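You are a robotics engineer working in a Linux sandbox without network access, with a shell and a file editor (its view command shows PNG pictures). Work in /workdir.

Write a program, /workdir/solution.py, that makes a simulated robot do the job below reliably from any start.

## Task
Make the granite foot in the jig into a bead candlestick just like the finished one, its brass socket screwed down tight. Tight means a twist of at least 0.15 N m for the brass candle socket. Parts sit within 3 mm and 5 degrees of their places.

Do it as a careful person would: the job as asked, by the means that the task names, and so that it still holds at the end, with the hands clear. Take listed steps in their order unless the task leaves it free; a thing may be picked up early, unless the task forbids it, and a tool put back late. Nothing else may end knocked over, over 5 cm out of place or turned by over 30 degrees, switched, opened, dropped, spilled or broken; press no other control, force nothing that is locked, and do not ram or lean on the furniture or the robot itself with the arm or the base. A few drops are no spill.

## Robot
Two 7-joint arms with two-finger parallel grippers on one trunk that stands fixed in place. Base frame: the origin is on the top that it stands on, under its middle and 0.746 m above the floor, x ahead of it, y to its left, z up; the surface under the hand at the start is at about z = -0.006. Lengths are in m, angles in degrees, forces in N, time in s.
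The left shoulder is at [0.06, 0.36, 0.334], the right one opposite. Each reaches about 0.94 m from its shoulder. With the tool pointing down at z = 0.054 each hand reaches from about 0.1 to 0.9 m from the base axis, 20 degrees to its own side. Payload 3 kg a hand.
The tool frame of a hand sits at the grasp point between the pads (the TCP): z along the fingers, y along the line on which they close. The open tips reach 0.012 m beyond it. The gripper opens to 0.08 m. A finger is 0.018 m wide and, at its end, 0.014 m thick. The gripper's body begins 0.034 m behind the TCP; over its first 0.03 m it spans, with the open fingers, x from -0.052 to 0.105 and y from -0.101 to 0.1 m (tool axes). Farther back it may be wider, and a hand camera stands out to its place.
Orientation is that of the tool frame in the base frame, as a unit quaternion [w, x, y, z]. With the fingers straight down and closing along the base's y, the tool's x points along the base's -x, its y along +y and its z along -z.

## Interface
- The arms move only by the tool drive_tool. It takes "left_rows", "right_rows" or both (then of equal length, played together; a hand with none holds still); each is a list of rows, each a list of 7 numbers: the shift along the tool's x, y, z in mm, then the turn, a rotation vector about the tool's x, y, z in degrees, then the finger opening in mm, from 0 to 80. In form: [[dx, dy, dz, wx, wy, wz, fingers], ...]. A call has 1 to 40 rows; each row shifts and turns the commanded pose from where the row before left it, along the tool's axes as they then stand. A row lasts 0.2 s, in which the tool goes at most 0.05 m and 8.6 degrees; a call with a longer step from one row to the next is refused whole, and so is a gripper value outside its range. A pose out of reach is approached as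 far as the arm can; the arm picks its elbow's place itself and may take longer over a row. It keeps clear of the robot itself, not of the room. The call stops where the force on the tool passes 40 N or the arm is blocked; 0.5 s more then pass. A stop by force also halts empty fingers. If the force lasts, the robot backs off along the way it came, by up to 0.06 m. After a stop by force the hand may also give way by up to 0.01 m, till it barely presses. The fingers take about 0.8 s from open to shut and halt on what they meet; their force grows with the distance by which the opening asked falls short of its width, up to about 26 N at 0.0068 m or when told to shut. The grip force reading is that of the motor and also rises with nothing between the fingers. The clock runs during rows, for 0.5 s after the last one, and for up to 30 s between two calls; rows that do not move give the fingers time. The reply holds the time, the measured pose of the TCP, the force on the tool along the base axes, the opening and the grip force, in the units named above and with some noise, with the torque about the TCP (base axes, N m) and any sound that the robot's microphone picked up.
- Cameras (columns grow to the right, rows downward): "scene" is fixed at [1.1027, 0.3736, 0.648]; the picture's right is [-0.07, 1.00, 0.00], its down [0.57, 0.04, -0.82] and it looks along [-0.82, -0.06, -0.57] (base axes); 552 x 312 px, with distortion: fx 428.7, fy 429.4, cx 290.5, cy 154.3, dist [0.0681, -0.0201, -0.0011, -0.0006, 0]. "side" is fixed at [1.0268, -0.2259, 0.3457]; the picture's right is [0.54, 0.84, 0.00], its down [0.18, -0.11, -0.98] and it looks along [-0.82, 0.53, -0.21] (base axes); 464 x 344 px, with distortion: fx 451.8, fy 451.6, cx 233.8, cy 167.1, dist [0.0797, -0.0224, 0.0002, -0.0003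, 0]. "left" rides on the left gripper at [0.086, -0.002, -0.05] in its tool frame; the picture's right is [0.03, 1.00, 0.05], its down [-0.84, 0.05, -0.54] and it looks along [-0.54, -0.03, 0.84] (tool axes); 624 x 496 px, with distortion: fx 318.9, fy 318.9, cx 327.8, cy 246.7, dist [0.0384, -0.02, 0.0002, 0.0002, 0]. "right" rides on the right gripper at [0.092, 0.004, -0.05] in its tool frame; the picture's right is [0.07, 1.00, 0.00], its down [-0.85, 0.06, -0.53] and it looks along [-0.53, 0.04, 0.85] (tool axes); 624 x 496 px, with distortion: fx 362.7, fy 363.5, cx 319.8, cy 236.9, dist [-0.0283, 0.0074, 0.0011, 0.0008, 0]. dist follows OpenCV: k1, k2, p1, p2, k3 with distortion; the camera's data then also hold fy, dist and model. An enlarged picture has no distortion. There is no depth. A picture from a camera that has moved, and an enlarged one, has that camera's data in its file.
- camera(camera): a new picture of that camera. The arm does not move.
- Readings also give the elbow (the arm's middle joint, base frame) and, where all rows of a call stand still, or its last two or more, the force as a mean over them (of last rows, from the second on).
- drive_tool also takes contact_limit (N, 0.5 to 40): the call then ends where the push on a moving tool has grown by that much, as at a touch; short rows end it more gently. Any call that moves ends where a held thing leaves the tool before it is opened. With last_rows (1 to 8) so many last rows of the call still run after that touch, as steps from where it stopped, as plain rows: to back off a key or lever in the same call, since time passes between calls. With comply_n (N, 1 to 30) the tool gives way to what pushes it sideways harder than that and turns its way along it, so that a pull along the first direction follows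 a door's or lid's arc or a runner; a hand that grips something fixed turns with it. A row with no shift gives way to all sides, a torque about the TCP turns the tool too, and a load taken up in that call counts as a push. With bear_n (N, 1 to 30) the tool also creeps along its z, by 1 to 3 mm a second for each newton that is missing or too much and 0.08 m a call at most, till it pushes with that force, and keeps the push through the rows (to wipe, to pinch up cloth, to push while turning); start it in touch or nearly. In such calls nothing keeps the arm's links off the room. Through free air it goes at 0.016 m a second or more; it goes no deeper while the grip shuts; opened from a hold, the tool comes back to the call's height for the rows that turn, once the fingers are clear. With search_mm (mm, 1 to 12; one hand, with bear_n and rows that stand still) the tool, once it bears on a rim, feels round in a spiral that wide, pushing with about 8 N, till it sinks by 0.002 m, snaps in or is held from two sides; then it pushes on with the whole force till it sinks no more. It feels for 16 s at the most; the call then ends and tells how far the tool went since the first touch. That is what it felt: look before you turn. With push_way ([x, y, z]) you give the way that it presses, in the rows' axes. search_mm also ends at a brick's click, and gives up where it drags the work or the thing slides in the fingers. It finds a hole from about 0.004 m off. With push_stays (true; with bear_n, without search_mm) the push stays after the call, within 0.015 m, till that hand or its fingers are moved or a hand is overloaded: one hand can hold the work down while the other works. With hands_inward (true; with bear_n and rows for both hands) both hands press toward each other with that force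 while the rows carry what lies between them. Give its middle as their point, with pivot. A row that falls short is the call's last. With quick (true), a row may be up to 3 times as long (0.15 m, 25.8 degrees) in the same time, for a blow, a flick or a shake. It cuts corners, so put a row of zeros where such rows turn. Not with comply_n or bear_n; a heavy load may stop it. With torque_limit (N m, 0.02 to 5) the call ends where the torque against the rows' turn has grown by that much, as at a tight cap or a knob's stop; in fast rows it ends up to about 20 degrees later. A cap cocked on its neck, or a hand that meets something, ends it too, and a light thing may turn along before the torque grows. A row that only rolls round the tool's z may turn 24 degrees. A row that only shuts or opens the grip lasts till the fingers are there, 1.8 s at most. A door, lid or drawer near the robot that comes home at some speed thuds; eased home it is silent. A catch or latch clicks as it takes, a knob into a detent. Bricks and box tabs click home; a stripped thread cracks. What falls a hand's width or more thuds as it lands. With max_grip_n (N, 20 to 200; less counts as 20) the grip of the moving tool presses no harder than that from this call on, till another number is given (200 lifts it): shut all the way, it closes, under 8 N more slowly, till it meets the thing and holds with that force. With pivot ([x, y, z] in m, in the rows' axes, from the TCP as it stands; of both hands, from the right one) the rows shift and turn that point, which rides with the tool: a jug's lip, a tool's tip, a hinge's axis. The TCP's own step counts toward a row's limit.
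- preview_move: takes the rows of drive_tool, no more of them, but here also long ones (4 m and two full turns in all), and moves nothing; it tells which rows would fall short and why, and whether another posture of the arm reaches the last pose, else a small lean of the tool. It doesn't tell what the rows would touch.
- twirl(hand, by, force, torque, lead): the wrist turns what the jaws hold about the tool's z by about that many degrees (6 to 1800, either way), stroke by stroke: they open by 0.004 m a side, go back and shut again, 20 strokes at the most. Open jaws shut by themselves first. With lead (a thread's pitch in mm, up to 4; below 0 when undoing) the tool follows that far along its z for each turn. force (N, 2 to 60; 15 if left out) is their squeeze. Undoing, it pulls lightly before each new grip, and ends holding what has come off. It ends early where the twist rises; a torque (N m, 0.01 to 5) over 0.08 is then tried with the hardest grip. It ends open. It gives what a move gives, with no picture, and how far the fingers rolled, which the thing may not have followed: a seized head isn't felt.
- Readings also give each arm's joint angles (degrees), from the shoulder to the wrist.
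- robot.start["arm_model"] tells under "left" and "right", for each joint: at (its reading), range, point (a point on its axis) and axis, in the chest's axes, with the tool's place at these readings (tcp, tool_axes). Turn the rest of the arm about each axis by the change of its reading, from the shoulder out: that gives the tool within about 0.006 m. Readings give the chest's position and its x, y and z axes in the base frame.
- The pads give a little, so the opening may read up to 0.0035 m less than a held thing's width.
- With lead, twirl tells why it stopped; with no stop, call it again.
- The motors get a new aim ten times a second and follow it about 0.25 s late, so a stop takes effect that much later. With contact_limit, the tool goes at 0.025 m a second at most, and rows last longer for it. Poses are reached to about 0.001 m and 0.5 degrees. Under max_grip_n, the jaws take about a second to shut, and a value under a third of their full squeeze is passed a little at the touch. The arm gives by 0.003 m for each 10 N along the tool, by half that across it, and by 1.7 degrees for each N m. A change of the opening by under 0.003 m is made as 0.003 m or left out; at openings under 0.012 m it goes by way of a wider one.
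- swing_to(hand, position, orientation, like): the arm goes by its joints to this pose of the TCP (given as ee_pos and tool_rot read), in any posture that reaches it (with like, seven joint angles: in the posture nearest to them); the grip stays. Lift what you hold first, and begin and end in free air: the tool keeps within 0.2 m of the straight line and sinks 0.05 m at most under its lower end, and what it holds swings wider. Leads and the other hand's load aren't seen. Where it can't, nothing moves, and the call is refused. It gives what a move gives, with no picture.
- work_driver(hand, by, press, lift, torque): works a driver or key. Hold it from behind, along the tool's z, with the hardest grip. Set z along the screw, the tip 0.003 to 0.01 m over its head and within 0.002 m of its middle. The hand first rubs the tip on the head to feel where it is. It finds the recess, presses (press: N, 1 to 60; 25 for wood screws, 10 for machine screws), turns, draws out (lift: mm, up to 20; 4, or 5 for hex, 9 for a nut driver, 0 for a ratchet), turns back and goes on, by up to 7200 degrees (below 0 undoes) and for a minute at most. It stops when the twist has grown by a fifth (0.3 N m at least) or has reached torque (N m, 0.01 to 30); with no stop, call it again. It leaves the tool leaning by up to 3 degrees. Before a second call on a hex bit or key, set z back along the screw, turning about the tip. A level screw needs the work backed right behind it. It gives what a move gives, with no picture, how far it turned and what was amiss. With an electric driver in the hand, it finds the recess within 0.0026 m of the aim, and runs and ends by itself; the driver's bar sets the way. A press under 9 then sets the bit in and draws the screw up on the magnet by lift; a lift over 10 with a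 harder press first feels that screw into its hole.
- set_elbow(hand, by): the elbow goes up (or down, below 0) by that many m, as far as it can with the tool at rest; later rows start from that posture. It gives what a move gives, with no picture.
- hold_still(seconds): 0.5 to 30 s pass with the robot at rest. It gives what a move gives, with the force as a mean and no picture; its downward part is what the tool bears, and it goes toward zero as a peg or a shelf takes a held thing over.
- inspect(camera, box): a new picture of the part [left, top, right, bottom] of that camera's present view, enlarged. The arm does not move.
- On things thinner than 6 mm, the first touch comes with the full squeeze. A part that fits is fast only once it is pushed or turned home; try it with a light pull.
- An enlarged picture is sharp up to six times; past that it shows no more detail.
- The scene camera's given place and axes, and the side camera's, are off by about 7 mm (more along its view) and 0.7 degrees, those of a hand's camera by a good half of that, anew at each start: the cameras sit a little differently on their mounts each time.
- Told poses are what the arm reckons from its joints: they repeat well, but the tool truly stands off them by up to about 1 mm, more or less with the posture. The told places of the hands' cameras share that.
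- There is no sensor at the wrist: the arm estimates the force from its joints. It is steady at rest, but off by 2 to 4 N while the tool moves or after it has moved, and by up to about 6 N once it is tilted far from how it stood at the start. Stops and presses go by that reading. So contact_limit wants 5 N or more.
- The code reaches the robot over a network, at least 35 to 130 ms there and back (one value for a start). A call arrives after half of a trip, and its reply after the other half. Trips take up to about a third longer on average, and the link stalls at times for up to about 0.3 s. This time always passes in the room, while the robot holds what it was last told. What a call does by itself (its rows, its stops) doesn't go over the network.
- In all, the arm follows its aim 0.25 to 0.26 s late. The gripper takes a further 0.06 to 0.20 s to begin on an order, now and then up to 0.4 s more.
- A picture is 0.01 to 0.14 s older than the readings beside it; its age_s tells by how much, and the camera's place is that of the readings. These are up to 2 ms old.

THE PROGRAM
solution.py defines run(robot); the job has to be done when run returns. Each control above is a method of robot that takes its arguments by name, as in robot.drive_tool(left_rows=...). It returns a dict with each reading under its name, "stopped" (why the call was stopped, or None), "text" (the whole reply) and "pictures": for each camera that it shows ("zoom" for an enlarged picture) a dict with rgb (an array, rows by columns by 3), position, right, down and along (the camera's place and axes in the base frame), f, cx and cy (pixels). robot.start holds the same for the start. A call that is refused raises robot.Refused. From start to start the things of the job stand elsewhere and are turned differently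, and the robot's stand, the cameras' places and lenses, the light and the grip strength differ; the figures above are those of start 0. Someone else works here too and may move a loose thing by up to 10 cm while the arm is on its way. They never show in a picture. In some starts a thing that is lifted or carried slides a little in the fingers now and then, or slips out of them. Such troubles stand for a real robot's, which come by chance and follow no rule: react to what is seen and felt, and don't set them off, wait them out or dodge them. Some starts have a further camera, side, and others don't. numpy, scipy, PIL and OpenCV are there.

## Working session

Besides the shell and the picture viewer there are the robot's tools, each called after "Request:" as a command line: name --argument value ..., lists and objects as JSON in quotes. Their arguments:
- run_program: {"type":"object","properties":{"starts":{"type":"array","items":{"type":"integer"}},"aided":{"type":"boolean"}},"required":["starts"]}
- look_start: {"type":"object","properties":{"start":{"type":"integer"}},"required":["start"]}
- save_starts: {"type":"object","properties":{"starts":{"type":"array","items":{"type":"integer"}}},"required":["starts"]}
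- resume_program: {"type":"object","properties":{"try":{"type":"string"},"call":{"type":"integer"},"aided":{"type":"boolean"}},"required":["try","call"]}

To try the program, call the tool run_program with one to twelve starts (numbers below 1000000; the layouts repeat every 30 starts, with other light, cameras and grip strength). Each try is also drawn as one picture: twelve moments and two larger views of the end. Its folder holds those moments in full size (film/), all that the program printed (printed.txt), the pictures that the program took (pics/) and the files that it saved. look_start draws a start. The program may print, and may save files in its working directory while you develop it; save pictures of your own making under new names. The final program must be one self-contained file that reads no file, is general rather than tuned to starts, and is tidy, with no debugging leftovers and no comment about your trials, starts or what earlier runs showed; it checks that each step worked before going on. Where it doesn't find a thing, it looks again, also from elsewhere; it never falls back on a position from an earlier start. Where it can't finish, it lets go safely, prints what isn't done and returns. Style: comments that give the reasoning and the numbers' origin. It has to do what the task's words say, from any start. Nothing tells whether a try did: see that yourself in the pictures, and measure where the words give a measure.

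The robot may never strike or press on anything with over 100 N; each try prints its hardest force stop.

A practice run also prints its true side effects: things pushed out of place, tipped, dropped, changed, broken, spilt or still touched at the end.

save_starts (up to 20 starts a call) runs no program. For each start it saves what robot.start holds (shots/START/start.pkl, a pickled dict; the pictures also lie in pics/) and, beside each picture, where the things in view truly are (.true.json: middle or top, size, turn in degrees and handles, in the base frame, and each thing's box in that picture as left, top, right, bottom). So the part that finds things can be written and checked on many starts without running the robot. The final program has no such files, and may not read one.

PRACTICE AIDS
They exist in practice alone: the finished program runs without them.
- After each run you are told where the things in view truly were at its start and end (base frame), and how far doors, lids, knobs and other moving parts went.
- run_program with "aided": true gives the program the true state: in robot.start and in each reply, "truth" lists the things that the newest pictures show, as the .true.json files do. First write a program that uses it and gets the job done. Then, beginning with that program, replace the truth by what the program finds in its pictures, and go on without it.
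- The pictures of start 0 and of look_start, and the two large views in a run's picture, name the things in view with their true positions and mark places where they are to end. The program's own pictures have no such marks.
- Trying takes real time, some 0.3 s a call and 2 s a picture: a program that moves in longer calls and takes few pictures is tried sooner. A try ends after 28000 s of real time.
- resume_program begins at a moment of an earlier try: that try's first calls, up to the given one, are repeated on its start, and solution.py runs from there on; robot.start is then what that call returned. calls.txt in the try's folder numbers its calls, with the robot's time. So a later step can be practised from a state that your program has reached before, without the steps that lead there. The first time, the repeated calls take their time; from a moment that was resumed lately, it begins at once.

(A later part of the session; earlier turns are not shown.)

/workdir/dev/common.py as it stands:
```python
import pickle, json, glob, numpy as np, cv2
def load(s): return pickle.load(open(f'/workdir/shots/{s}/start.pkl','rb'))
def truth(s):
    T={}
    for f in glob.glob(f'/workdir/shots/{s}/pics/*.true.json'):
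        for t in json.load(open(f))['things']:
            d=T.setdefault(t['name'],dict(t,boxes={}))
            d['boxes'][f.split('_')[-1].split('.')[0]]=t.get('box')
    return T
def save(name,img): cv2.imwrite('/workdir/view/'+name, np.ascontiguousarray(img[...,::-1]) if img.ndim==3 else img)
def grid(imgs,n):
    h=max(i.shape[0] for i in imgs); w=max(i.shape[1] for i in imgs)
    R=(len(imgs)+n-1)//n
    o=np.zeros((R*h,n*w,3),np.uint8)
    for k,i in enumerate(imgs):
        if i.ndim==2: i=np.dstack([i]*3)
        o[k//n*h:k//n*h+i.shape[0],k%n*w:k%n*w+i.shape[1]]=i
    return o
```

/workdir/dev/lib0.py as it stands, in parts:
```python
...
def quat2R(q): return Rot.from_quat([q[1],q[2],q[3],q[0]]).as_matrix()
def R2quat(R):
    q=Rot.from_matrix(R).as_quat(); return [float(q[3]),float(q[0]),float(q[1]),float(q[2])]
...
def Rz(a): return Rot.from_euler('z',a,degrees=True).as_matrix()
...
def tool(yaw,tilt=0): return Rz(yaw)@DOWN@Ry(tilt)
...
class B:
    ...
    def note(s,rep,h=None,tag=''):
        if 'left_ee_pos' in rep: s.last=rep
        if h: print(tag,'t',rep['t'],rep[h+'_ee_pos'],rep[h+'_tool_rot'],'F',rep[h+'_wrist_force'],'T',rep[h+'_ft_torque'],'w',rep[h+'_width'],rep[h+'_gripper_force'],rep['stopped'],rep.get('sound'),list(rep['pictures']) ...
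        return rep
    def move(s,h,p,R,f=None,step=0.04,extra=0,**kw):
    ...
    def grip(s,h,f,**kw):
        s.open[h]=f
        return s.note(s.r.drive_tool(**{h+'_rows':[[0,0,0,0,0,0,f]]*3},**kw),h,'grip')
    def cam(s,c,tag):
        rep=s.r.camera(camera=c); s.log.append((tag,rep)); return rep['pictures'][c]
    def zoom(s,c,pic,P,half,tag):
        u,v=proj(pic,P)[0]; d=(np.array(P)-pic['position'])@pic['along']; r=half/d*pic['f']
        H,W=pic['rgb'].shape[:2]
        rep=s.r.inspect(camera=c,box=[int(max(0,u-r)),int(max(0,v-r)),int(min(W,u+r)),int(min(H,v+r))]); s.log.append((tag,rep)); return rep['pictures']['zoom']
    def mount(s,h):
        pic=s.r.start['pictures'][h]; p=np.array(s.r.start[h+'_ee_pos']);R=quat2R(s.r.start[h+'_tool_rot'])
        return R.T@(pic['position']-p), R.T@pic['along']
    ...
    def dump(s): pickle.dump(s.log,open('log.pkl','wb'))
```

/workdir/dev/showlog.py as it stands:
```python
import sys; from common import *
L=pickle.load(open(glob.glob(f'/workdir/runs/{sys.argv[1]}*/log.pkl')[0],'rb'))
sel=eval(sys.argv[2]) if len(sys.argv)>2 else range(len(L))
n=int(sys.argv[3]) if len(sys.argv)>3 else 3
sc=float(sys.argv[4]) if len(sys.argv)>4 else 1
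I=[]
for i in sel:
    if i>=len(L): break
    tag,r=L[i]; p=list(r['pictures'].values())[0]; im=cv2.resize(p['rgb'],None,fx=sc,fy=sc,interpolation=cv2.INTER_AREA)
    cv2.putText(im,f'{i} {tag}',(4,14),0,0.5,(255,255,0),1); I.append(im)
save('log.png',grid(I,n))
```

View /workdir/view/log.png

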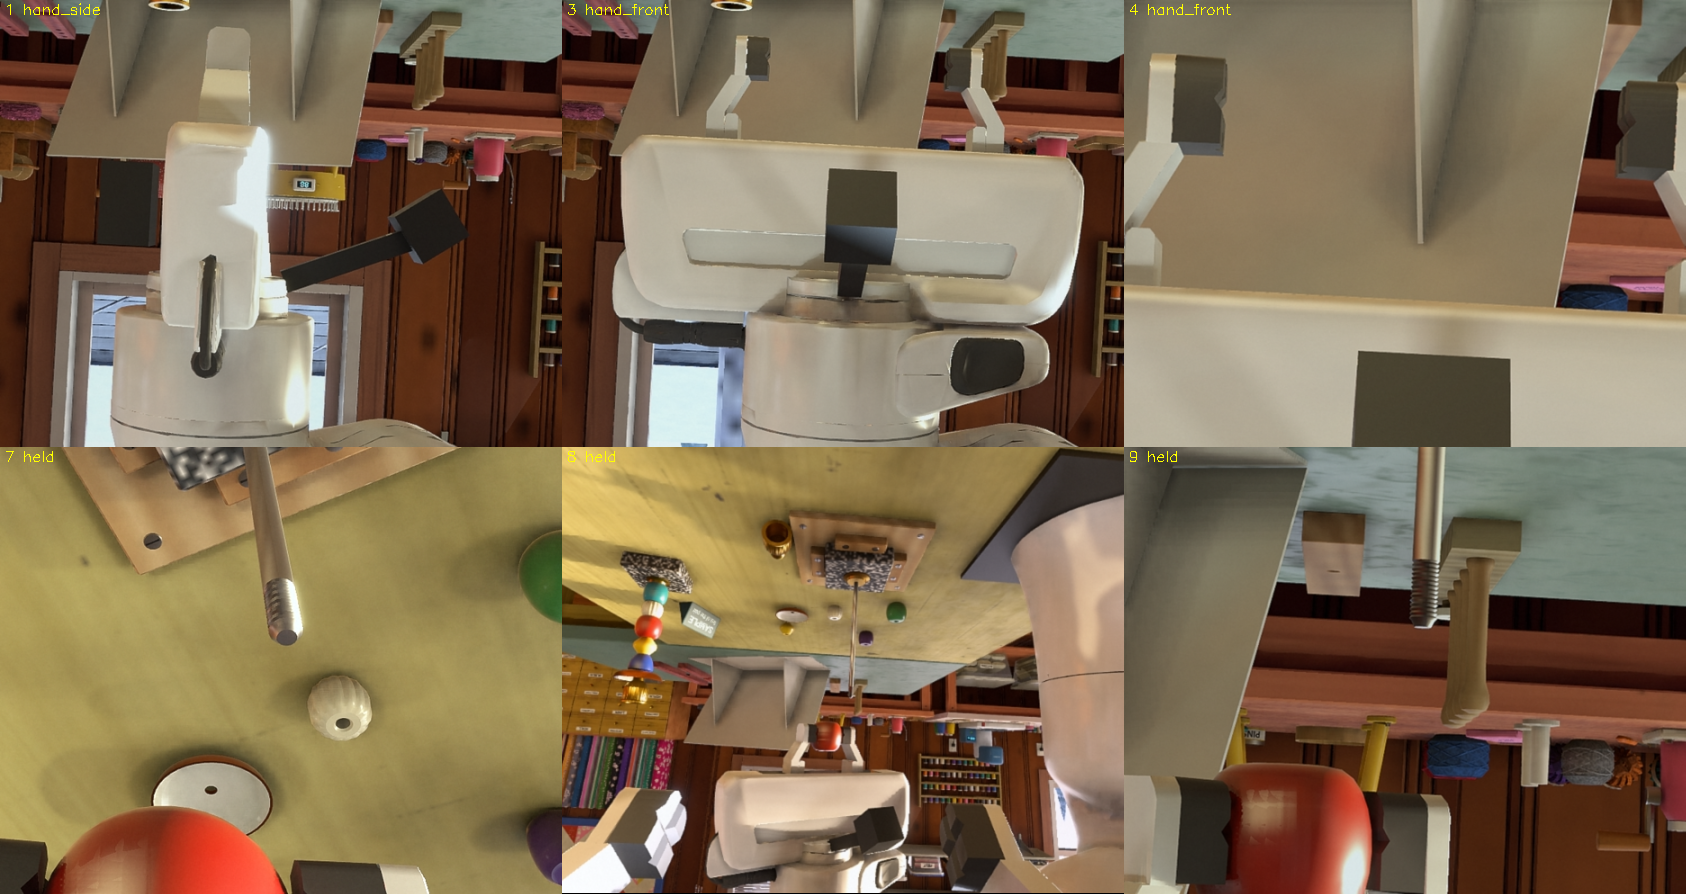

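```bash
cd /workdir
cat > dev/kin0.py <<'E'
# ---- kinematics
SHOULDER={'left':np.array([0.06,0.36,0.334]),'right':np.array([0.06,-0.36,0.334])}
SIGN={'left':np.array([-1,1,-1,-1,-1,-1,-1.]),'right':np.array([1,1,1,-1,1,-1,1.])}
ZERO=np.array([0,0,0,0,0,180,0.])
DH=[(0,0,0),(0,0,-90),(0,0.316,90),(0.0825,0,90),(-0.0825,0.384,-90),(0,0,90),(0.088,0.207,90)]
LIM=np.array([[-164.0, 164.0], [-99.0, 99.0], [-164.0, 164.0], [6.0, 174.0], [-164.0, 164.0], [-33.0, 179.0], [-209.0, 119.0]])
def frames(h,J):
    q=np.radians(np.atleast_2d(J)*SIGN[h]+ZERO); n=len(q)
    T=np.tile(np.eye(4),(n,1,1)); T[:,:3,3]=SHOULDER[h]; out=[]
    for i,(a,d,al) in enumerate(DH):
        ca,sa=np.cos(np.radians(al)),np.sin(np.radians(al)); c,s=np.cos(q[:,i]),np.sin(q[:,i])
        A=np.zeros((n,4,4)); A[:,0,0]=c;A[:,0,1]=-s;A[:,0,3]=a
        A[:,1,0]=s*ca;A[:,1,1]=c*ca;A[:,1,2]=-sa;A[:,1,3]=-sa*d
        A[:,2,0]=s*sa;A[:,2,1]=c*sa;A[:,2,2]=ca;A[:,2,3]=ca*d;A[:,3,3]=1
        T=T@A; out.append(T)
    return np.stack(out,1)
def ik(h,p,R,j7):
    q7=np.radians(np.asarray(j7,float)*SIGN[h][6]); c,s=np.cos(q7)[:,None],np.sin(q7)[:,None]
    x6=R[:,0]*c-R[:,1]*s; z6=R[:,0]*s+R[:,1]*c; y6=np.broadcast_to(-R[:,2],x6.shape)
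    W=p-0.207*R[:,2]-0.088*x6-SHOULDER[h]; D=np.linalg.norm(W,axis=1)
    l1,l2=np.hypot(.316,.0825),np.hypot(.384,.0825)
    with np.errstate(invalid='ignore'):
        q4=np.arccos((l1*l1+l2*l2-D*D)/(2*l1*l2))+np.arctan2(.316,.0825)+np.arctan2(.384,.0825)-2*np.pi
        # shoulder->wrist in frame 4
        wx=0.0825*np.cos(q4)+0.316*np.sin(q4)-0.0825; wy=-0.0825*np.sin(q4)+0.316*np.cos(q4)+0.384
        a,b=(W*x6).sum(1),(W*y6).sum(1); out=[]
        for sg in (1,-1):
            q6=np.arctan2(a,b)+sg*np.arccos(wy/np.hypot(a,b))
            z5=x6*np.sin(q6)[:,None]+y6*np.cos(q6)[:,None]; x5=x6*np.cos(q6)[:,None]-y6*np.sin(q6)[:,None]
            x4=(W-wy[:,None]*z5)/wx[:,None]; z4=np.cross(x4,z5)
            q5=np.arctan2(-(x5*z4).sum(1),(x5*x4).sum(1))
            x3=x4*np.cos(q4)[:,None]-z5*np.sin(q4)[:,None]; z3=x4*np.sin(q4)[:,None]+z5*np.cos(q4)[:,None]
            for fl in (1,-1):
                q2=fl*np.arccos(z3[:,2]); q1=np.arctan2(fl*z3[:,1],fl*z3[:,0])
                z2=np.stack([-np.sin(q1),np.cos(q1),0*q1],1); x2=np.cross(z2,z3)
                q3=np.arctan2((x3*z2).sum(1),(x3*x2).sum(1))
                out.append(np.stack([q1,q2,q3,q4,q5,(q6+0.5)%(2*np.pi)-0.5,q7],1))
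    return (np.degrees(np.concatenate(out))-ZERO)*SIGN[h]
def best_ik(h,p,R,near=None):
    J=ik(h,np.array(p,float),R,np.arange(-205,116,1.)); J=J[np.all((J>LIM[:,0]+3)&(J<LIM[:,1]-3),1)]
    if near is None: c=np.abs(J[:,2])+np.abs(J[:,4])
    else: c=((J-near)**2).sum(1)
    return J[np.argmin(c)]
E
cd dev; cat lib0.py kin0.py > t.py; cat >> t.py <<'E'
from common import *
for s in range(0,30,3):
    S=load(s)
    for h in ('left','right'):
        J=np.array(S['arm_model'][h]['at']); F=frames(h,J)[0]
        R=quat2R(S[h+'_tool_rot'])
        print(s,h,np.round((F[6,:3,3]-S[h+'_ee_pos'])*1000,1),np.round(np.degrees(Rot.from_matrix(R.T@F[6,:3,:3]).as_rotvec()),2),np.round((F[3,:3,3]-S[h+'_elbow'])*1000,1), np.nanmin(np.abs(ik(h,F[6,:3,3],F[6,:3,:3],[J[6]])-J).max(1)).round(5),S['arm_model'][h]['range'][6],S['chest position'])
E
python3 t.py
```

```text
0 left [ 0.  -0.1 -0. ] [ 3.0000e-02 -2.0000e-02  1.7999e+02] [-0.1  0.5  0.4] 0.0 [-209.0, 119.0] [-0.0, -0.0001, 0.334]
0 right [-0.1  0.  -0. ] [-8.0000e-02 -7.0000e-02 -1.7994e+02] [-0.1 -0.6  0.4] 0.0 [-209.0, 119.0] [-0.0, -0.0001, 0.334]
3 left [-0.1  0.2 -0.1] [ 3.0000e-02 -8.0000e-02 -1.7996e+02] [-0.1  0.4 -0.2] 0.0 [-209.0, 119.0] [-0.0, -0.0, 0.334]
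3 right [ 0.2 -0.   0.1] [2.0000e-02 4.0000e-02 1.7995e+02] [ 0.1  0.2 -0. ] 0.0 [-209.0, 119.0] [-0.0, -0.0, 0.334]
6 left [-0.1  0.2 -0. ] [-9.0000e-02 -7.0000e-02 -1.7999e+02] [ 0.3 -0.1  0.1] 0.0 [-209.0, 119.0] [-0.0, -0.0, 0.334]
6 right [-0.   0.1  0. ] [ 4.0000e-02 -2.0000e-02  1.7999e+02] [ 0.2 -0.6  0.3] 0.0 [-209.0, 119.0] [-0.0, -0.0, 0.334]
9 left [ 0.2 -0.2  0.1] [ 1.0000e-01 -2.0000e-02  1.7998e+02] [-0.1 -0.3 -0.3] 0.0 [-209.0, 119.0] [-0.0, -0.0, 0.3343]
9 right [-0.2 -0.2  0. ] [-1.0000e-02 -2.0000e-02  1.7999e+02] [-0.6 -0.   0.1] 0.0 [-209.0, 119.0] [-0.0, -0.0, 0.3343]
12 left [-0.1 -0.  -0.1] [-6.0000e-02  5.0000e-02  1.7999e+02] [-0.2 -0.3 -0.1] 0.0 [-209.0, 119.0] [-0.0001, 0.0001, 0.3339]
12 right [-0.   0.1 -0. ] [ 1.0e-02 -1.0e-02  1.8e+02] [-0.1  0.5 -0.2] 0.0 [-209.0, 119.0] [-0.0001, 0.0001, 0.3339]
15 left [ 0.1  0.  -0.1] [1.1000e-01 4.0000e-02 1.7994e+02] [-0.3  0.3  0.1] 0.0 [-209.0, 119.0] [0.0001, 0.0002, 0.3341]
15 right [-0.   0.1 -0.1] [  0.  -0. 180.] [ 0.1 -0.4 -0.1] 0.0 [-209.0, 119.0] [0.0001, 0.0002, 0.3341]
18 left [ 0.1 -0.4 -0.1] [2.0000e-02 1.0000e-02 1.7997e+02] [-0.1 -0.1  0.2] 0.0 [-209.0, 119.0] [0.0001, -0.0003, 0.334]
18 right [ 0.2 -0.1  0. ] [ 9.0e-02 -7.0e-02 -1.8e+02] [-0.4  0.1 -0.3] 0.0 [-209.0, 119.0] [0.0001, -0.0003, 0.334]
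21 left [ 0.  -0.4  0. ] [ 1.0000e-02 -2.0000e-02 -1.7998e+02] [-0.2 -0.3  0.2] 0.0 [-209.0, 119.0] [-0.0, 0.0001, 0.334]
21 right [-0.2 -0.4 -0.1] [-1.0000e-01  0.0000e+00 -1.7998e+02] [-0.3 -0.4  0.1] 0.0 [-209.0, 119.0] [-0.0, 0.0001, 0.334]
24 left [ 0.1 -0.2  0.2] [ 3.0000e-02 -2.0000e-02 -1.7992e+02] [ 0.2 -0.2  0.2] 0.0 [-209.0, 119.0] [0.0001, -0.0001, 0.334]
24 right [-0.2 -0.  -0.1] [ 7.0000e-02 -3.0000e-02 -1.7994e+02] [ 0.2 -0.4  0.3] 0.0 [-209.0, 119.0] [0.0001, -0.0001, 0.334]
27 left [ 0.  -0.1  0.2] [-4.0000e-02 -4.0000e-02  1.7998e+02] [-0.4 -0.6 -0.5] 0.0 [-209.0, 119.0] [-0.0001, 0.0001, 0.3339]
27 right [-0.  -0.  -0.1] [-1.0000e-02 -1.0000e-02  1.7996e+02] [-0.3 -0.2  0.6] 0.0 [-209.0, 119.0] [-0.0001, 0.0001, 0.3339]
```

```bash
cd /workdir && sed -i 's/ZERO=np.array(\[0,0,0,0,0,180,0.\])/ZERO=np.array([0,0,0,0,0,180,180.])/; s/q7=np.radians(np.asarray(j7,float)\*SIGN\[h\]\[6\])/q7=np.radians(np.asarray(j7,float)*SIGN[h][6]+180)/' dev/kin0.py && cat >> dev/kin0.py <<'E'
def swing(b,h,p,R,near=None):
    J=best_ik(h,p,R,near)
    t0=b.last['t']; J0=np.array(b.last[h+'_joint angles']); w=time.time()
    r=b.note(b.r.swing_to(hand=h,position=[float(x) for x in p],orientation=R2quat(R),like=[float(x) for x in J]),h,'swing->%s'%np.round(p,4))
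    print('    dJ',np.round(r[h+'_joint angles']-J,1),'span',np.abs(J-J0).max().round(),'dt',round(r['t']-t0,1),'real',round(time.time()-w,1))
    return r
def tr(b,names):
    for t in b.log[-1][1]['truth']:
        if t['name'].split()[0] in names: print('   truth',t['name'],t['centre'],t['yaw'],t['tilt'],t['foot_top_z'])
def extra(r):
    print('    ',{k:v for k,v in r.items() if not k.startswith(('left_','right_','chest','text','truth','pictures'))})
E
cat dev/lib0.py dev/kin0.py > solution.py; cat >> solution.py <<'E'
def run(robot):
    b=B(robot)
    T={t['name'].split()[0]:t for t in robot.start['truth']}
    C={k:np.array(t['centre']) for k,t in T.items()}
    rod=np.array([*C['granite'][:2],T['granite']['foot_top_z'][1]]); print(rod)
    h='right'
    try:
        c,a=b.mount('left'); R=tool(-90,-50)
        swing(b,'left',rod-R@a*0.5-R@c+[0,0,0.0],R)
        po=b.cam('left','obs')
        R=tool(0,0)
        swing(b,h,rod+[0,0,0.1],R)
        for n,off in (('teal',[0,0,0]),('cream',[0.0015,0,0]),('red',[0,0.0025,0]),('yellow',[0,0,0]),('blue',[0,0,0]),('enamel',[0,0,0])):
            print('=====',n); H=T[n]['size'][2]; off=np.array(off)
            b.grip(h,75 if n=='enamel' else 50)
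            swing(b,h,C[n]+[0,0,0.24],R)
            g=C[n].copy(); g[2]=max(g[2],T[n]['foot_top_z'][0]+0.0135)
            swing(b,h,g+[0,0,0.04],R)
            b.move(h,g,R,extra=1)
            b.grip(h,0,max_grip_n=20)
            b.move(h,C[n]+[0,0,0.22],R)
            swing(b,h,rod+[0,0,0.06],R)
            b.move(h,rod+off+[0,0,0.02],R,extra=1); print(b.last[h+'_joint angles'])
            b.move(h,rod+off+[0,0,0.019],R,extra=1)
            p=b.cam(h,'held');b.zoom(h,p,rod+[0,0,0.01],0.03,'held'); tr(b,[n,'granite'])
            b.zoom('left',po,rod+[0,0,0.01],0.04,'held')
            r=b.move(h,rod+off+[0,0,-0.02 if n!='enamel' else 0.004],R,step=0.003,contact_limit=8,extra=2); extra(r);print(b.last[h+'_joint angles'])
            b.zoom('left',po,rod+[0,0,-0.06],0.11,'down'); tr(b,[n,'granite'])
            if r['stopped'] and r[h+'_ee_pos'][2]>rod[2]+0.008:
                r=b.note(robot.drive_tool(right_rows=[[0]*7]*3,bear_n=5,search_mm=4),h,'search'); extra(r)
                b.zoom('left',po,rod+[0,0,-0.06],0.11,'down'); tr(b,[n,'granite'])
            r=b.grip(h,70 if n=='enamel' else 45); extra(r)
            b.move(h,rod+[0,0,0.08],R)
            b.zoom('left',po,rod+[0,0,-0.06],0.11,'after'); tr(b,[n,'granite'])
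    finally:
        b.dump()
E
```

```text
(no output)
```

Request:
run_program --starts '[20]' --aided true

```text
start 20: the program crashed; ended at 59 s after 44 calls; force stops 1, the hardest at 144 N; side effects: cs red is still touched; picture: runs/005_start20/film.png
truly, at the start (base frame, m): teal clay bead middle [0.368, 0.123, 0.004], turned 103.0 degrees; cream clay bead middle [0.328, -0.12, 0.001], turned -61.0 degrees; red clay bead middle [0.201, -0.161, 0.006], turned -37.0 degrees; yellow clay bead middle [0.403, 0.057, 0.002], turned 47.0 degrees; blue clay bead middle [0.282, 0.206, 0.002], turned 173.0 degrees; enamel drip pan middle [0.428, -0.033, -0.003], turned 124.0 degrees; brass candle socket middle [0.478, -0.154, 0.006], turned -135.0 degrees; sample sign middle [0.549, 0.155, 0.01], turned -26.0 degrees; finished candlestick middle [0.561, -0.022, 0.078], turned -90.0 degrees; purple clay bead middle [0.301, 0.29, 0.004], turned -64.0 degrees; green clay bead middle [0.267, 0.14, 0.006], turned -141.0 degrees; granite foot middle [0.281, -0.013, 0.077], turned -92.0 degrees
truly, at the end (base frame, m): teal clay bead middle [0.281, -0.014, 0.039], turned 107.0 degrees; cream clay bead middle [0.282, -0.013, 0.061], turned -58.0 degrees; red clay bead middle [0.201, -0.161, 0.166], turned -37.0 degrees; yellow clay bead middle [0.403, 0.057, 0.002], turned 47.0 degrees; blue clay bead middle [0.282, 0.206, 0.002], turned 173.0 degrees; enamel drip pan middle [0.428, -0.033, -0.003], turned 124.0 degrees; brass candle socket middle [0.478, -0.154, 0.006], turned -135.0 degrees; granite foot middle [0.281, -0.013, 0.077], turned -92.0 degrees; purple clay bead middle [0.301, 0.29, 0.004], turned -64.0 degrees;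 green clay bead middle [0.267, 0.14, 0.006], turned -141.0 degrees; finished candlestick middle [0.561, -0.022, 0.078], turned -90.0 degrees; letter e block middle [0.149, -0.538, 0.003], turned -26.0 degrees; swift leaflet middle [0.562, 0.634, 0.128], turned 174.0 degrees; letter y block middle [0.285, -0.568, 0.003], turned -92.0 degrees; sample sign middle [0.549, 0.155, 0.01], turned -26.0 degrees
grip t 43.1 [0.2822, -0.013, 0.1334] [0.001, 0.003, 1.0, -0.002] F [-0.3, 0.8, 1.1] T [-0.24, -0.11, -0.07] w 0.0448 0.1 None None []
     {'stopped': None, 't': 43.1, "right joints allow a turn about the tool's z of": [60.0, -260.0], 'stops so far': '1, the hardest at 144 N'}
move->[ 0.281 -0.013  0.233] t 44.3 [0.2822, -0.0135, 0.2329] [-0.002, -0.002, 1.0, 0.002] F [-0.4, 0.0, 0.2] T [-0.12, -0.17, -0.13] w 0.0448 0.1 None None []
   truth cream clay bead [0.282, -0.013, 0.061] -58.0 0 [0.051, 0.071]
   truth granite foot [0.281, -0.013, 0.077] -92.0 0 [0.0, 0.153]
===== red
grip t 45.7 [0.2818, -0.0134, 0.2329] [-0.002, -0.001, 1.0, 0.002] F [-0.2, 0.4, 0.4] T [-0.14, -0.13, -0.12] w 0.0498 0.0 None None []
swing->[ 0.201 -0.161  0.246] t 48.4 [0.2005, -0.1611, 0.2459] [0.002, 0.0, 1.0, 0.0] F [1.0, 1.8, 0.5] T [-0.33, 0.01, -0.1] w 0.0498 0.0 None None []
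    dJ [-4.3  5.9  2.7  0.8  3.3 -5.9 -3.2] span 76.0 dt 2.7 real 1.5
swing->[ 0.201 -0.161  0.046] t 52.4 [0.201, -0.1609, 0.0463] [0.0, -0.001, 1.0, 0.0] F [0.1, 1.3, 0.1] T [-0.21, -0.19, -0.26] w 0.0498 0.1 None None []
    dJ [-7.2 -1.5  6.6  0.2 -1.9 -1.9  1. ] span 140.0 dt 4.0 real 2.2
move->[ 0.201 -0.161  0.006] t 53.6 [0.2007, -0.1609, 0.0051] [-0.001, -0.001, 1.0, 0.0] F [0.9, 1.6, 0.9] T [-0.06, 0.09, 0.06] w 0.0498 0.1 None None []
grip t 55.5 [0.2007, -0.1609, 0.0051] [-0.001, -0.001, 1.0, 0.0] F [1.0, 1.8, 1.2] T [-0.06, 0.1, 0.06] w 0.03 19.0 None None []
move->[ 0.201 -0.161  0.226] t 59.2 [0.2008, -0.1613, 0.1653] [-0.001, 0.002, 1.0, 0.0] F [0.6, -0.4, -1.1] T [-0.03, -0.04, -0.05] w 0.03 19.2 None None []
Traceback (most recent call last):
  File "solution.py", line 127, in run
    swing(b,h,rod+[0,0,0.06],R)
    ~~~~~^^^^^^^^^^^^^^^^^^^^^^
  File "solution.py", line 98, in swing
    r=b.note(b.r.swing_to(hand=h,position=[float(x) for x in p],orientation=R2quat(R),like=[float(x) for x in J]),h,'swing->%s'%np.round(p,4))
             ~~~~~~~~~~~~^^^^^^^^^^^^^^^^^^^^^^^^^^^^^^^^^^^^^^^^^^^^^^^^^^^^^^^^^^^^^^^^^^^^^^^^^^^^^^^^^^^^^^^^
Refused: it found no way there; nothing moved
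```

```bash
cd /workdir; sed -E 's/\[-?0.00[0-9]?, -?0.00?[0-9]?, 1.0, -?0.00?[0-9]?\]//; s/None None \[\]//' runs/005_start20/printed.txt | cut -c1-260 | head -130
```

```text
[ 0.281 -0.013  0.153]
swing->[0.2571 0.3891 0.2486] t 4.7 [0.2567, 0.3891, 0.2483] [0.298, 0.642, 0.639, -0.3] F [-0.3, 1.3, 2.9] T [0.23, -0.08, 0.33] w 0.08 0.1 
    dJ [-2.   0.2  2.1 -0.2  0.7  0.8 -1.1] span 168.0 dt 4.7 real 2.8
swing->[ 0.281 -0.013  0.253] t 7.0 [0.2808, -0.0125, 0.2532]  F [0.3, 0.2, 0.4] T [-0.23, -0.23, -0.1] w 0.08 0.1 
    dJ [-2.1 -0.   2.2  0.   0.7 -0.  -0.5] span 54.0 dt 2.3 real 1.4
===== teal
grip t 8.6 [0.281, -0.0125, 0.2532]  F [0.2, 0.3, 0.3] T [-0.23, -0.22, -0.07] w 0.05 0.1 
swing->[0.368 0.123 0.244] t 10.2 [0.3676, 0.1229, 0.2436] [0.0, -0.001, 1.0, -0.001] F [-1.2, 1.0, 0.2] T [-0.2, -0.16, -0.01] w 0.05 0.0 
    dJ [-4.7 -0.   4.9  0.  -1.2  0.   0.8] span 30.0 dt 1.6 real 1.0
swing->[0.368  0.123  0.0455] t 11.6 [0.3677, 0.1235, 0.045]  F [0.4, 0.5, 0.6] T [-0.12, -0.23, 0.07] w 0.05 0.1 
    dJ [-0.1  0.1  0.2 -0.  -0.4 -0.1  0.2] span 24.0 dt 1.4 real 0.9
move->[0.368  0.123  0.0055] t 12.5 [0.3682, 0.1225, 0.0059]  F [0.4, 0.8, 0.3] T [-0.25, -0.13, -0.02] w 0.05 0.0 
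grip t 14.7 [0.3681, 0.1223, 0.0056]  F [0.7, 1.0, 0.3] T [-0.19, -0.11, 0.01] w 0.0281 18.6 
move->[0.368 0.123 0.224] t 16.4 [0.369, 0.1224, 0.2248]  F [-0.2, 0.1, 0.4] T [-0.12, -0.16, 0.01] w 0.0281 19.0 
swing->[ 0.281 -0.013  0.213] t 18.2 [0.2804, -0.0131, 0.2132]  F [0.2, 0.3, -0.2] T [0.06, -0.12, -0.06] w 0.0281 18.7 
    dJ [-0.6  0.   0.6 -0.   0.3  0.2 -0.2] span 32.0 dt 1.8 real 2.2
move->[ 0.281 -0.013  0.173] t 19.4 [0.2812, -0.0126, 0.1727]  F [0.3, 1.3, -0.3] T [-0.21, -0.08, -0.04] w 0.0281 18.3 
[58.5, -6.5, -1.1, 153.6, -0.2, 33.0, 57.5]
move->[ 0.281 -0.013  0.172] t 20.3 [0.2811, -0.0126, 0.1724]  F [0.0, 0.8, -0.5] T [-0.2, -0.13, 0.0] w 0.0281 19.1 
   truth teal clay bead [0.28, -0.013, 0.169] 102.0 7 [0.154, 0.183]
   truth granite foot [0.281, -0.013, 0.077] -92.0 0 [0.0, 0.153]
move->[ 0.281 -0.013  0.133] t 22.7 [0.2811, -0.013, 0.1549]  F [0.0, 0.6, 1.0] T [-0.11, -0.22, -0.13] w 0.0281 18.7 stopped in row 8 (right hand): the force on the tool changed by as much as was asked; the commanded pose now lies on the row's line, as far al
     {'stopped': "stopped in row 8 (right hand): the force on the tool changed by as much as was asked; the commanded pose now lies on the row's line, as far along as the tool got", 't': 22.7, "right joints allow a turn about the tool's z of": [60.0, -270.0], 
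[58.2, -3.8, -0.7, 154.2, -0.4, 29.5, 58.1]
   truth teal clay bead [0.28, -0.013, 0.151] 102.0 5 [0.137, 0.166]
   truth granite foot [0.281, -0.013, 0.077] -92.0 0 [0.0, 0.153]
grip t 24.4 [0.2812, -0.0129, 0.1558]  F [0.0, 0.1, 1.5] T [-0.05, -0.17, -0.13] w 0.0451 0.1 
     {'stopped': None, 't': 24.4, "right joints allow a turn about the tool's z of": [60.0, -270.0]}
move->[ 0.281 -0.013  0.233] t 25.3 [0.2813, -0.0136, 0.2331] [0.0, -0.003, 1.0, 0.001] F [0.4, 0.1, 0.0] T [-0.07, -0.05, -0.09] w 0.0451 0.1 
   truth teal clay bead [0.281, -0.014, 0.039] 107.0 0 [0.026, 0.051]
   truth granite foot [0.281, -0.013, 0.077] -92.0 0 [0.0, 0.153]
===== cream
grip t 26.7 [0.2813, -0.0135, 0.2327]  F [0.5, 0.3, 0.1] T [-0.08, -0.05, -0.03] w 0.0502 0.1 
swing->[ 0.328 -0.12   0.241] t 28.0 [0.328, -0.1203, 0.2416] [0.0, 0.001, 1.0, 0.001] F [0.1, 1.2, 0.4] T [-0.12, -0.22, 0.03] w 0.0502 0.1 
    dJ [-1.1 -0.2  1.   0.   0.8  0.1 -0.6] span 15.0 dt 1.3 real 0.7
swing->[ 0.328  -0.12    0.0455] t 29.8 [0.3275, -0.1197, 0.045] [0.0, 0.001, 1.0, -0.001] F [1.0, 0.7, 0.9] T [-0.06, -0.04, 0.03] w 0.0502 0.1 
    dJ [-1.4  0.1  1.  -0.1 -2.1  0.   1.7] span 40.0 dt 1.8 real 1.1
move->[ 0.328  -0.12    0.0055] t 30.8 [0.3283, -0.1205, 0.0124] [0.0, 0.001, 1.0, 0.001] F [1.0, 0.0, 2.9] T [-0.06, -0.06, -0.01] w 0.05 0.1 stopped in row 2 (right hand): the force on the tool passed its limit at 144 N (the readings are from after the stop)
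grip t 33.0 [0.329, -0.1204, 0.0122] [0.0, 0.001, 1.0, 0.001] F [0.1, -0.2, 0.8] T [-0.05, -0.21, -0.09] w 0.0238 19.8 
move->[ 0.328 -0.12   0.221] t 34.7 [0.3272, -0.1199, 0.2208] [0.0, 0.001, 1.0, 0.001] F [-0.2, 1.2, -0.2] T [-0.05, -0.39, -0.02] w 0.0238 18.7 
swing->[ 0.281 -0.013  0.213] t 36.0 [0.2811, -0.0129, 0.2129] [0.0, 0.001, 1.0, 0.001] F [0.5, 0.6, 1.1] T [-0.17, -0.09, -0.07] w 0.0238 19.1 
    dJ [-0.6  0.   0.6  0.1  0.3 -0.1 -0.2] span 21.0 dt 1.3 real 1.1
move->[ 0.2825 -0.013   0.173 ] t 37.0 [0.2823, -0.0135, 0.1728] [0.0, 0.001, 1.0, 0.001] F [-0.2, -0.1, 0.4] T [-0.08, -0.16, 0.08] w 0.0238 19.4 
[58.4, -6.6, -1.1, 153.7, -0.1, 32.7, 57.5]
move->[ 0.2825 -0.013   0.172 ] t 38.0 [0.2827, -0.013, 0.1719]  F [-0.1, -0.4, 0.5] T [0.03, -0.14, 0.04] w 0.0238 19.3 
   truth cream clay bead [0.282, -0.013, 0.161] -60.0 0 [0.151, 0.171]
   truth granite foot [0.281, -0.013, 0.077] -92.0 0 [0.0, 0.153]
move->[ 0.2825 -0.013   0.133 ] t 41.7 [0.2822, -0.013, 0.1334]  F [-0.3, 1.0, 1.0] T [-0.19, -0.09, -0.03] w 0.0238 18.9 
     {'stopped': None, 't': 41.7, "right joints allow a turn about the tool's z of": [60.0, -260.0], 'stops so far': '1, the hardest at 144 N'}
[58.0, 0.0, -0.6, 154.1, -0.4, 26.0, 57.5]
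   truth cream clay bead [0.281, -0.013, 0.122] -60.0 0 [0.113, 0.132]
   truth granite foot [0.281, -0.013, 0.077] -92.0 0 [0.0, 0.153]
grip t 43.1 [0.2822, -0.013, 0.1334]  F [-0.3, 0.8, 1.1] T [-0.24, -0.11, -0.07] w 0.0448 0.1 
     {'stopped': None, 't': 43.1, "right joints allow a turn about the tool's z of": [60.0, -260.0], 'stops so far': '1, the hardest at 144 N'}
move->[ 0.281 -0.013  0.233] t 44.3 [0.2822, -0.0135, 0.2329]  F [-0.4, 0.0, 0.2] T [-0.12, -0.17, -0.13] w 0.0448 0.1 
   truth cream clay bead [0.282, -0.013, 0.061] -58.0 0 [0.051, 0.071]
   truth granite foot [0.281, -0.013, 0.077] -92.0 0 [0.0, 0.153]
===== red
grip t 45.7 [0.2818, -0.0134, 0.2329]  F [-0.2, 0.4, 0.4] T [-0.14, -0.13, -0.12] w 0.0498 0.0 
swing->[ 0.201 -0.161  0.246] t 48.4 [0.2005, -0.1611, 0.2459]  F [1.0, 1.8, 0.5] T [-0.33, 0.01, -0.1] w 0.0498 0.0 
    dJ [-4.3  5.9  2.7  0.8  3.3 -5.9 -3.2] span 76.0 dt 2.7 real 1.5
swing->[ 0.201 -0.161  0.046] t 52.4 [0.201, -0.1609, 0.0463] [0.0, -0.001, 1.0, 0.0] F [0.1, 1.3, 0.1] T [-0.21, -0.19, -0.26] w 0.0498 0.1 
    dJ [-7.2 -1.5  6.6  0.2 -1.9 -1.9  1. ] span 140.0 dt 4.0 real 2.2
move->[ 0.201 -0.161  0.006] t 53.6 [0.2007, -0.1609, 0.0051]  F [0.9, 1.6, 0.9] T [-0.06, 0.09, 0.06] w 0.0498 0.1 
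grip t 55.5 [0.2007, -0.1609, 0.0051]  F [1.0, 1.8, 1.2] T [-0.06, 0.1, 0.06] w 0.03 19.0 
move->[ 0.201 -0.161  0.226] t 59.2 [0.2008, -0.1613, 0.1653]  F [0.6, -0.4, -1.1] T [-0.03, -0.04, -0.05] w 0.03 19.2 
Traceback (most recent call last):
  File "solution.py", line 127, in run
    swing(b,h,rod+[0,0,0.06],R)
    ~~~~~^^^^^^^^^^^^^^^^^^^^^^
  File "solution.py", line 98, in swing
    r=b.note(b.r.swing_to(hand=h,position=[float(x) for x in p],orientation=R2quat(R),like=[float(x) for x in J]),h,'swing->%s'%np.round(p,4))
             ~~~~~~~~~~~~^^^^^^^^^^^^^^^^^^^^^^^^^^^^^^^^^^^^^^^^^^^^^^^^^^^^^^^^^^^^^^^^^^^^^^^^^^^^^^^^^^^^^^^^
Refused: it found no way there; nothing moved
```

```bash
cd /workdir
cd dev; python3 showlog.py 005 "[2,3,4,7,8,10]" 3 0.8
```

```text
(no output)
```

View /workdir/view/log.png

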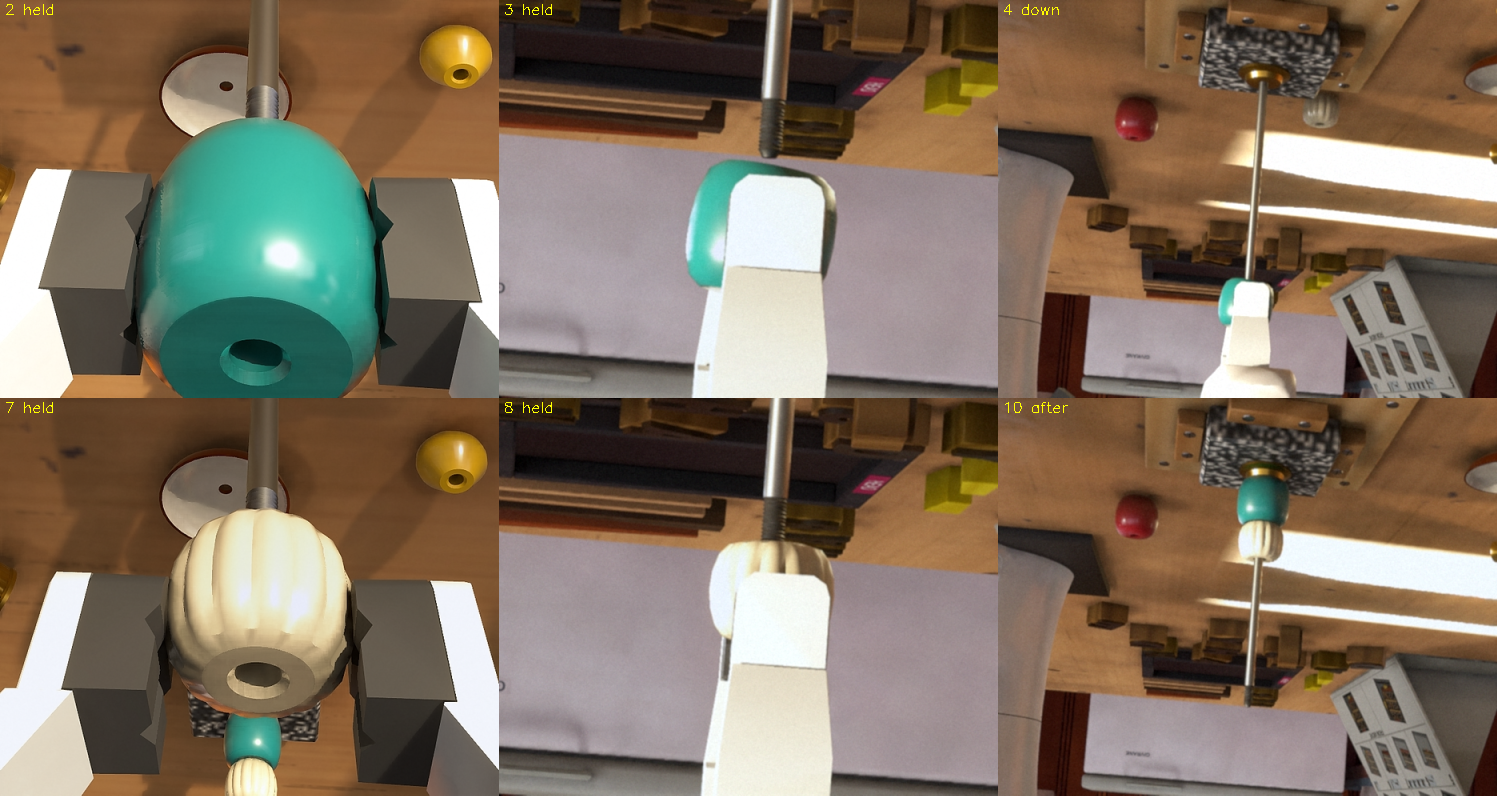

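```bash
cd /workdir && cat >> dev/kin0.py <<'E'
import builtins
QUIET=[True]
def _note(s,rep,h=None,tag=''):
    if 'left_ee_pos' in rep: s.last=rep
    odd={k:str(v)[:170] for k,v in rep.items() if v and not k.startswith(('left_','right_','chest','text','truth','pictures','left joints','right joints','stops so')) and k!='t'}
    if h and (odd or not QUIET[0]): print('  ',tag,rep['t'],rep[h+'_ee_pos'],'F',rep[h+'_wrist_force'],'w',rep[h+'_width'],odd)
    return rep
B.note=_note
def swing(b,h,p,R,near=None):
    J=best_ik(h,p,R,near)
    return b.note(b.r.swing_to(hand=h,position=[float(x) for x in p],orientation=R2quat(R),like=[float(x) for x in J]),h,'swing->%s'%np.round(p,4))
def tt(b,n):
    return [t for t in b.last['truth'] if t['name'].startswith(n)][0]
def rel(b,h,n,tag):
    t=tt(b,n); print(tag,n,'rel',np.round((np.array(t['centre'])-b.last[h+'_ee_pos'])*1000,1),'tilt',t['tilt'],'yaw',t['yaw'],'at',t['centre'],'w',b.last[h+'_width'],'F',b.last[h+'_wrist_force'])
E
cat dev/lib0.py dev/kin0.py > solution.py; cat >> solution.py <<'E'
def run(robot):
    b=B(robot)
    T={t['name'].split()[0]:t for t in robot.start['truth']}
    rod=np.array([*T['granite']['centre'][:2],T['granite']['foot_top_z'][1]]); z0=-0.008
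    h='right'
    c,a=b.mount('left'); R=tool(-90,-50)
    swing(b,'left',rod-R@a*0.6-R@c+[0,0,0.0],R)
    po=b.cam('left','obs')
    try:
      for n,yaw in (('teal',60),('yellow',110),('blue',60),('cream',80),('enamel',90)):
        for tilt,dz,dx in ((-40,0.003,0),(-40,0.003,0.002),(0,0.003,0),(0,0,0.002),(0,0,0)):
            R=tool(yaw,-tilt); t=tt(b,n); C=np.array(t['centre']); op=t['size'][0]*1000+14
            if n=='enamel' and tilt: R=tool(yaw,30)
            g=C.copy(); g[2]=max(g[2],z0+0.0135+dz); g+=Rz(yaw)@[dx,0,0]
            b.grip(h,op)
            if tilt and not dx: swing(b,h,C+[0,0,0.24],R)
            swing(b,h,g+[0,0,0.035],R)
            b.move(h,g,R,extra=1,contact_limit=8)
            b.grip(h,0,max_grip_n=20); rel(b,h,n,f'tilt {tilt} dz {dz} dx {dx} grip')
            b.move(h,g+[0,0,0.05],R,extra=1); rel(b,h,n,'                       lift')
            if (tilt,dz,dx)==(0,0,0): break
            b.move(h,g+[0,0,0.01],R); b.move(h,g,R,contact_limit=6); b.grip(h,op); b.move(h,g+[0,0,0.04],R)
        b.move(h,g+[0,0,0.22],R)
        R=tool(0,0); swing(b,h,rod+[0,0,0.05],R)
        for off in ([0.004,0],[0.003,0],[0,0.003],[0.002,0],[0,0.002],[-0.002,0],[0,-0.002],[0,0]):
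            b.move(h,rod+[*off,0.02],R,extra=1); b.move(h,rod+[*off,0.019],R,extra=1); rel(b,h,n,f'off {off} above')
            b.move(h,rod+[*off,0.002],R,step=0.002,contact_limit=6,extra=2); rel(b,h,n,f'          down'); print('          foot',tt(b,'granite')['centre'],tt(b,'granite')['tilt'])
        b.grip(h,op); b.move(h,rod+[0,0,0.08],R); rel(b,h,n,'end')
    finally:
        b.dump()
E
```

```text
(no output)
```

Request:
run_program --starts '[20]' --aided true

```text
start 20: the program ran to its end; ended at 486 s after 352 calls; force stops 0; side effects: none; picture: runs/006_start20/film.png
truly, at the start (base frame, m): teal clay bead middle [0.368, 0.123, 0.004], turned 103.0 degrees; cream clay bead middle [0.328, -0.12, 0.001], turned -61.0 degrees; red clay bead middle [0.201, -0.161, 0.006], turned -37.0 degrees; yellow clay bead middle [0.403, 0.057, 0.002], turned 47.0 degrees; blue clay bead middle [0.282, 0.206, 0.002], turned 173.0 degrees; enamel drip pan middle [0.428, -0.033, -0.003], turned 124.0 degrees; brass candle socket middle [0.478, -0.154, 0.006], turned -135.0 degrees; sample sign middle [0.549, 0.155, 0.01], turned -26.0 degrees; finished candlestick middle [0.561, -0.022, 0.078], turned -90.0 degrees; purple clay bead middle [0.301, 0.29, 0.004], turned -64.0 degrees; green clay bead middle [0.267, 0.14, 0.006], turned -141.0 degrees; granite foot middle [0.281, -0.013, 0.077], turned -92.0 degrees
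truly, at the end (base frame, m): teal clay bead middle [0.28, -0.013, 0.039], turned 43.0 degrees; cream clay bead middle [0.28, -0.013, 0.104], turned -152.0 degrees; red clay bead middle [0.201, -0.161, 0.006], turned -37.0 degrees; yellow clay bead middle [0.28, -0.013, 0.062], turned -56.0 degrees; blue clay bead middle [0.28, -0.013, 0.084], turned 111.0 degrees; enamel drip pan middle [0.28, -0.013, 0.119], turned 36.0 degrees; brass candle socket middle [0.478, -0.154, 0.006], turned -135.0 degrees; granite foot middle [0.28, -0.013, 0.077], turned -93.0 degrees; green clay bead middle [0.267, 0.14, 0.006], turned -141.0 degrees; purple clay bead middle [0.3, 0.291, 0.004], turned -64.0 degrees; finished candlestick middle [0.561, -0.022, 0.078], turned -90.0 degrees; sample sign middle [0.549, 0.155, 0.01], turned -26.0 degrees; swift leaflet middle [0.562, 0.634, 0.128], turned 174.0 degrees
0.0534 F [0.6, 0.6, 0.9]
   move->[ 0.281 -0.01   0.155] 461.2 [0.2811, -0.0098, 0.1663] F [0.2, 0.1, 0.1] w 0.0534 {'stopped': "stopped in row 6 (right hand): the force on the tool changed by as much as was asked; the commanded pose now lies on the row's line, as far along as the tool got", 'stopped in row 6 (right hand)': "the force on the tool changed by as much as was asked; the commanded pose now lies on the row's line, as far along as the tool got"}
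          down enamel rel [-1.1 -0.2 -7.3] tilt 7 yaw 35.0 at [0.28, -0.01, 0.159] w 0.0534 F [0.2, 0.1, 0.1]
          foot [0.281, -0.013, 0.077] 0
off [0.002, 0] above enamel rel [-1.4 -0.2 -7.7] tilt 7 yaw 35.0 at [0.282, -0.013, 0.165] w 0.0534 F [-0.3, 0.6, -1.0]
          down enamel rel [-0.6 -0.1 -7. ] tilt 7 yaw 35.0 at [0.282, -0.013, 0.147] w 0.0534 F [-1.2, 0.8, 0.6]
          foot [0.281, -0.013, 0.077] 0
off [0, 0.002] above enamel rel [-1.1 -0.2 -7.1] tilt 7 yaw 35.0 at [0.28, -0.011, 0.165] w 0.0534 F [0.0, 0.2, 0.6]
          down enamel rel [-0.3  0.3 -7. ] tilt 5 yaw 35.0 at [0.281, -0.011, 0.148] w 0.0534 F [1.1, 0.1, -0.1]
          foot [0.28, -0.012, 0.077] 0
off [-0.002, 0] above enamel rel [ 0.1 -0.3 -7.6] tilt 1 yaw 35.0 at [0.279, -0.013, 0.165] w 0.0534 F [0.0, -0.2, -0.3]
          down enamel rel [ 0.  -0.2 -7.2] tilt 4 yaw 35.0 at [0.279, -0.013, 0.147] w 0.0534 F [0.2, 0.7, 0.8]
          foot [0.28, -0.012, 0.077] 0
off [0, -0.002] above enamel rel [-0.2  0.  -7. ] tilt 5 yaw 35.0 at [0.281, -0.014, 0.165] w 0.0534 F [0.1, 0.5, 0.4]
   move->[ 0.281 -0.015  0.155] 478.8 [0.2809, -0.015, 0.1657] F [0.7, 1.1, 0.7] w 0.0534 {'stopped': "stopped in row 6 (right hand): the force on the tool changed by as much as was asked; the commanded pose now lies on the row's line, as far along as the tool got", 'stopped in row 6 (right hand)': "the force on the tool changed by as much as was asked; the commanded pose now lies on the row's line, as far along as the tool got"}
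          down enamel rel [ 0.1  0.  -6.7] tilt 1 yaw 35.0 at [0.281, -0.015, 0.159] w 0.0534 F [0.7, 1.1, 0.7]
          foot [0.28, -0.013, 0.077] 0
off [0, 0] above enamel rel [-0.6  0.  -6.8] tilt 1 yaw 35.0 at [0.28, -0.013, 0.166] w 0.0534 F [0.8, 0.8, 0.3]
          down enamel rel [-0.5  0.  -7.4] tilt 1 yaw 35.0 at [0.28, -0.013, 0.147] w 0.0534 F [0.7, 0.5, 1.3]
          foot [0.28, -0.013, 0.077] 0
end enamel rel [  -0.7    0.  -114. ] tilt 0 yaw 36.0 at [0.28, -0.013, 0.119] w 0.0694 F [-0.6, -0.3, -0.2]
```

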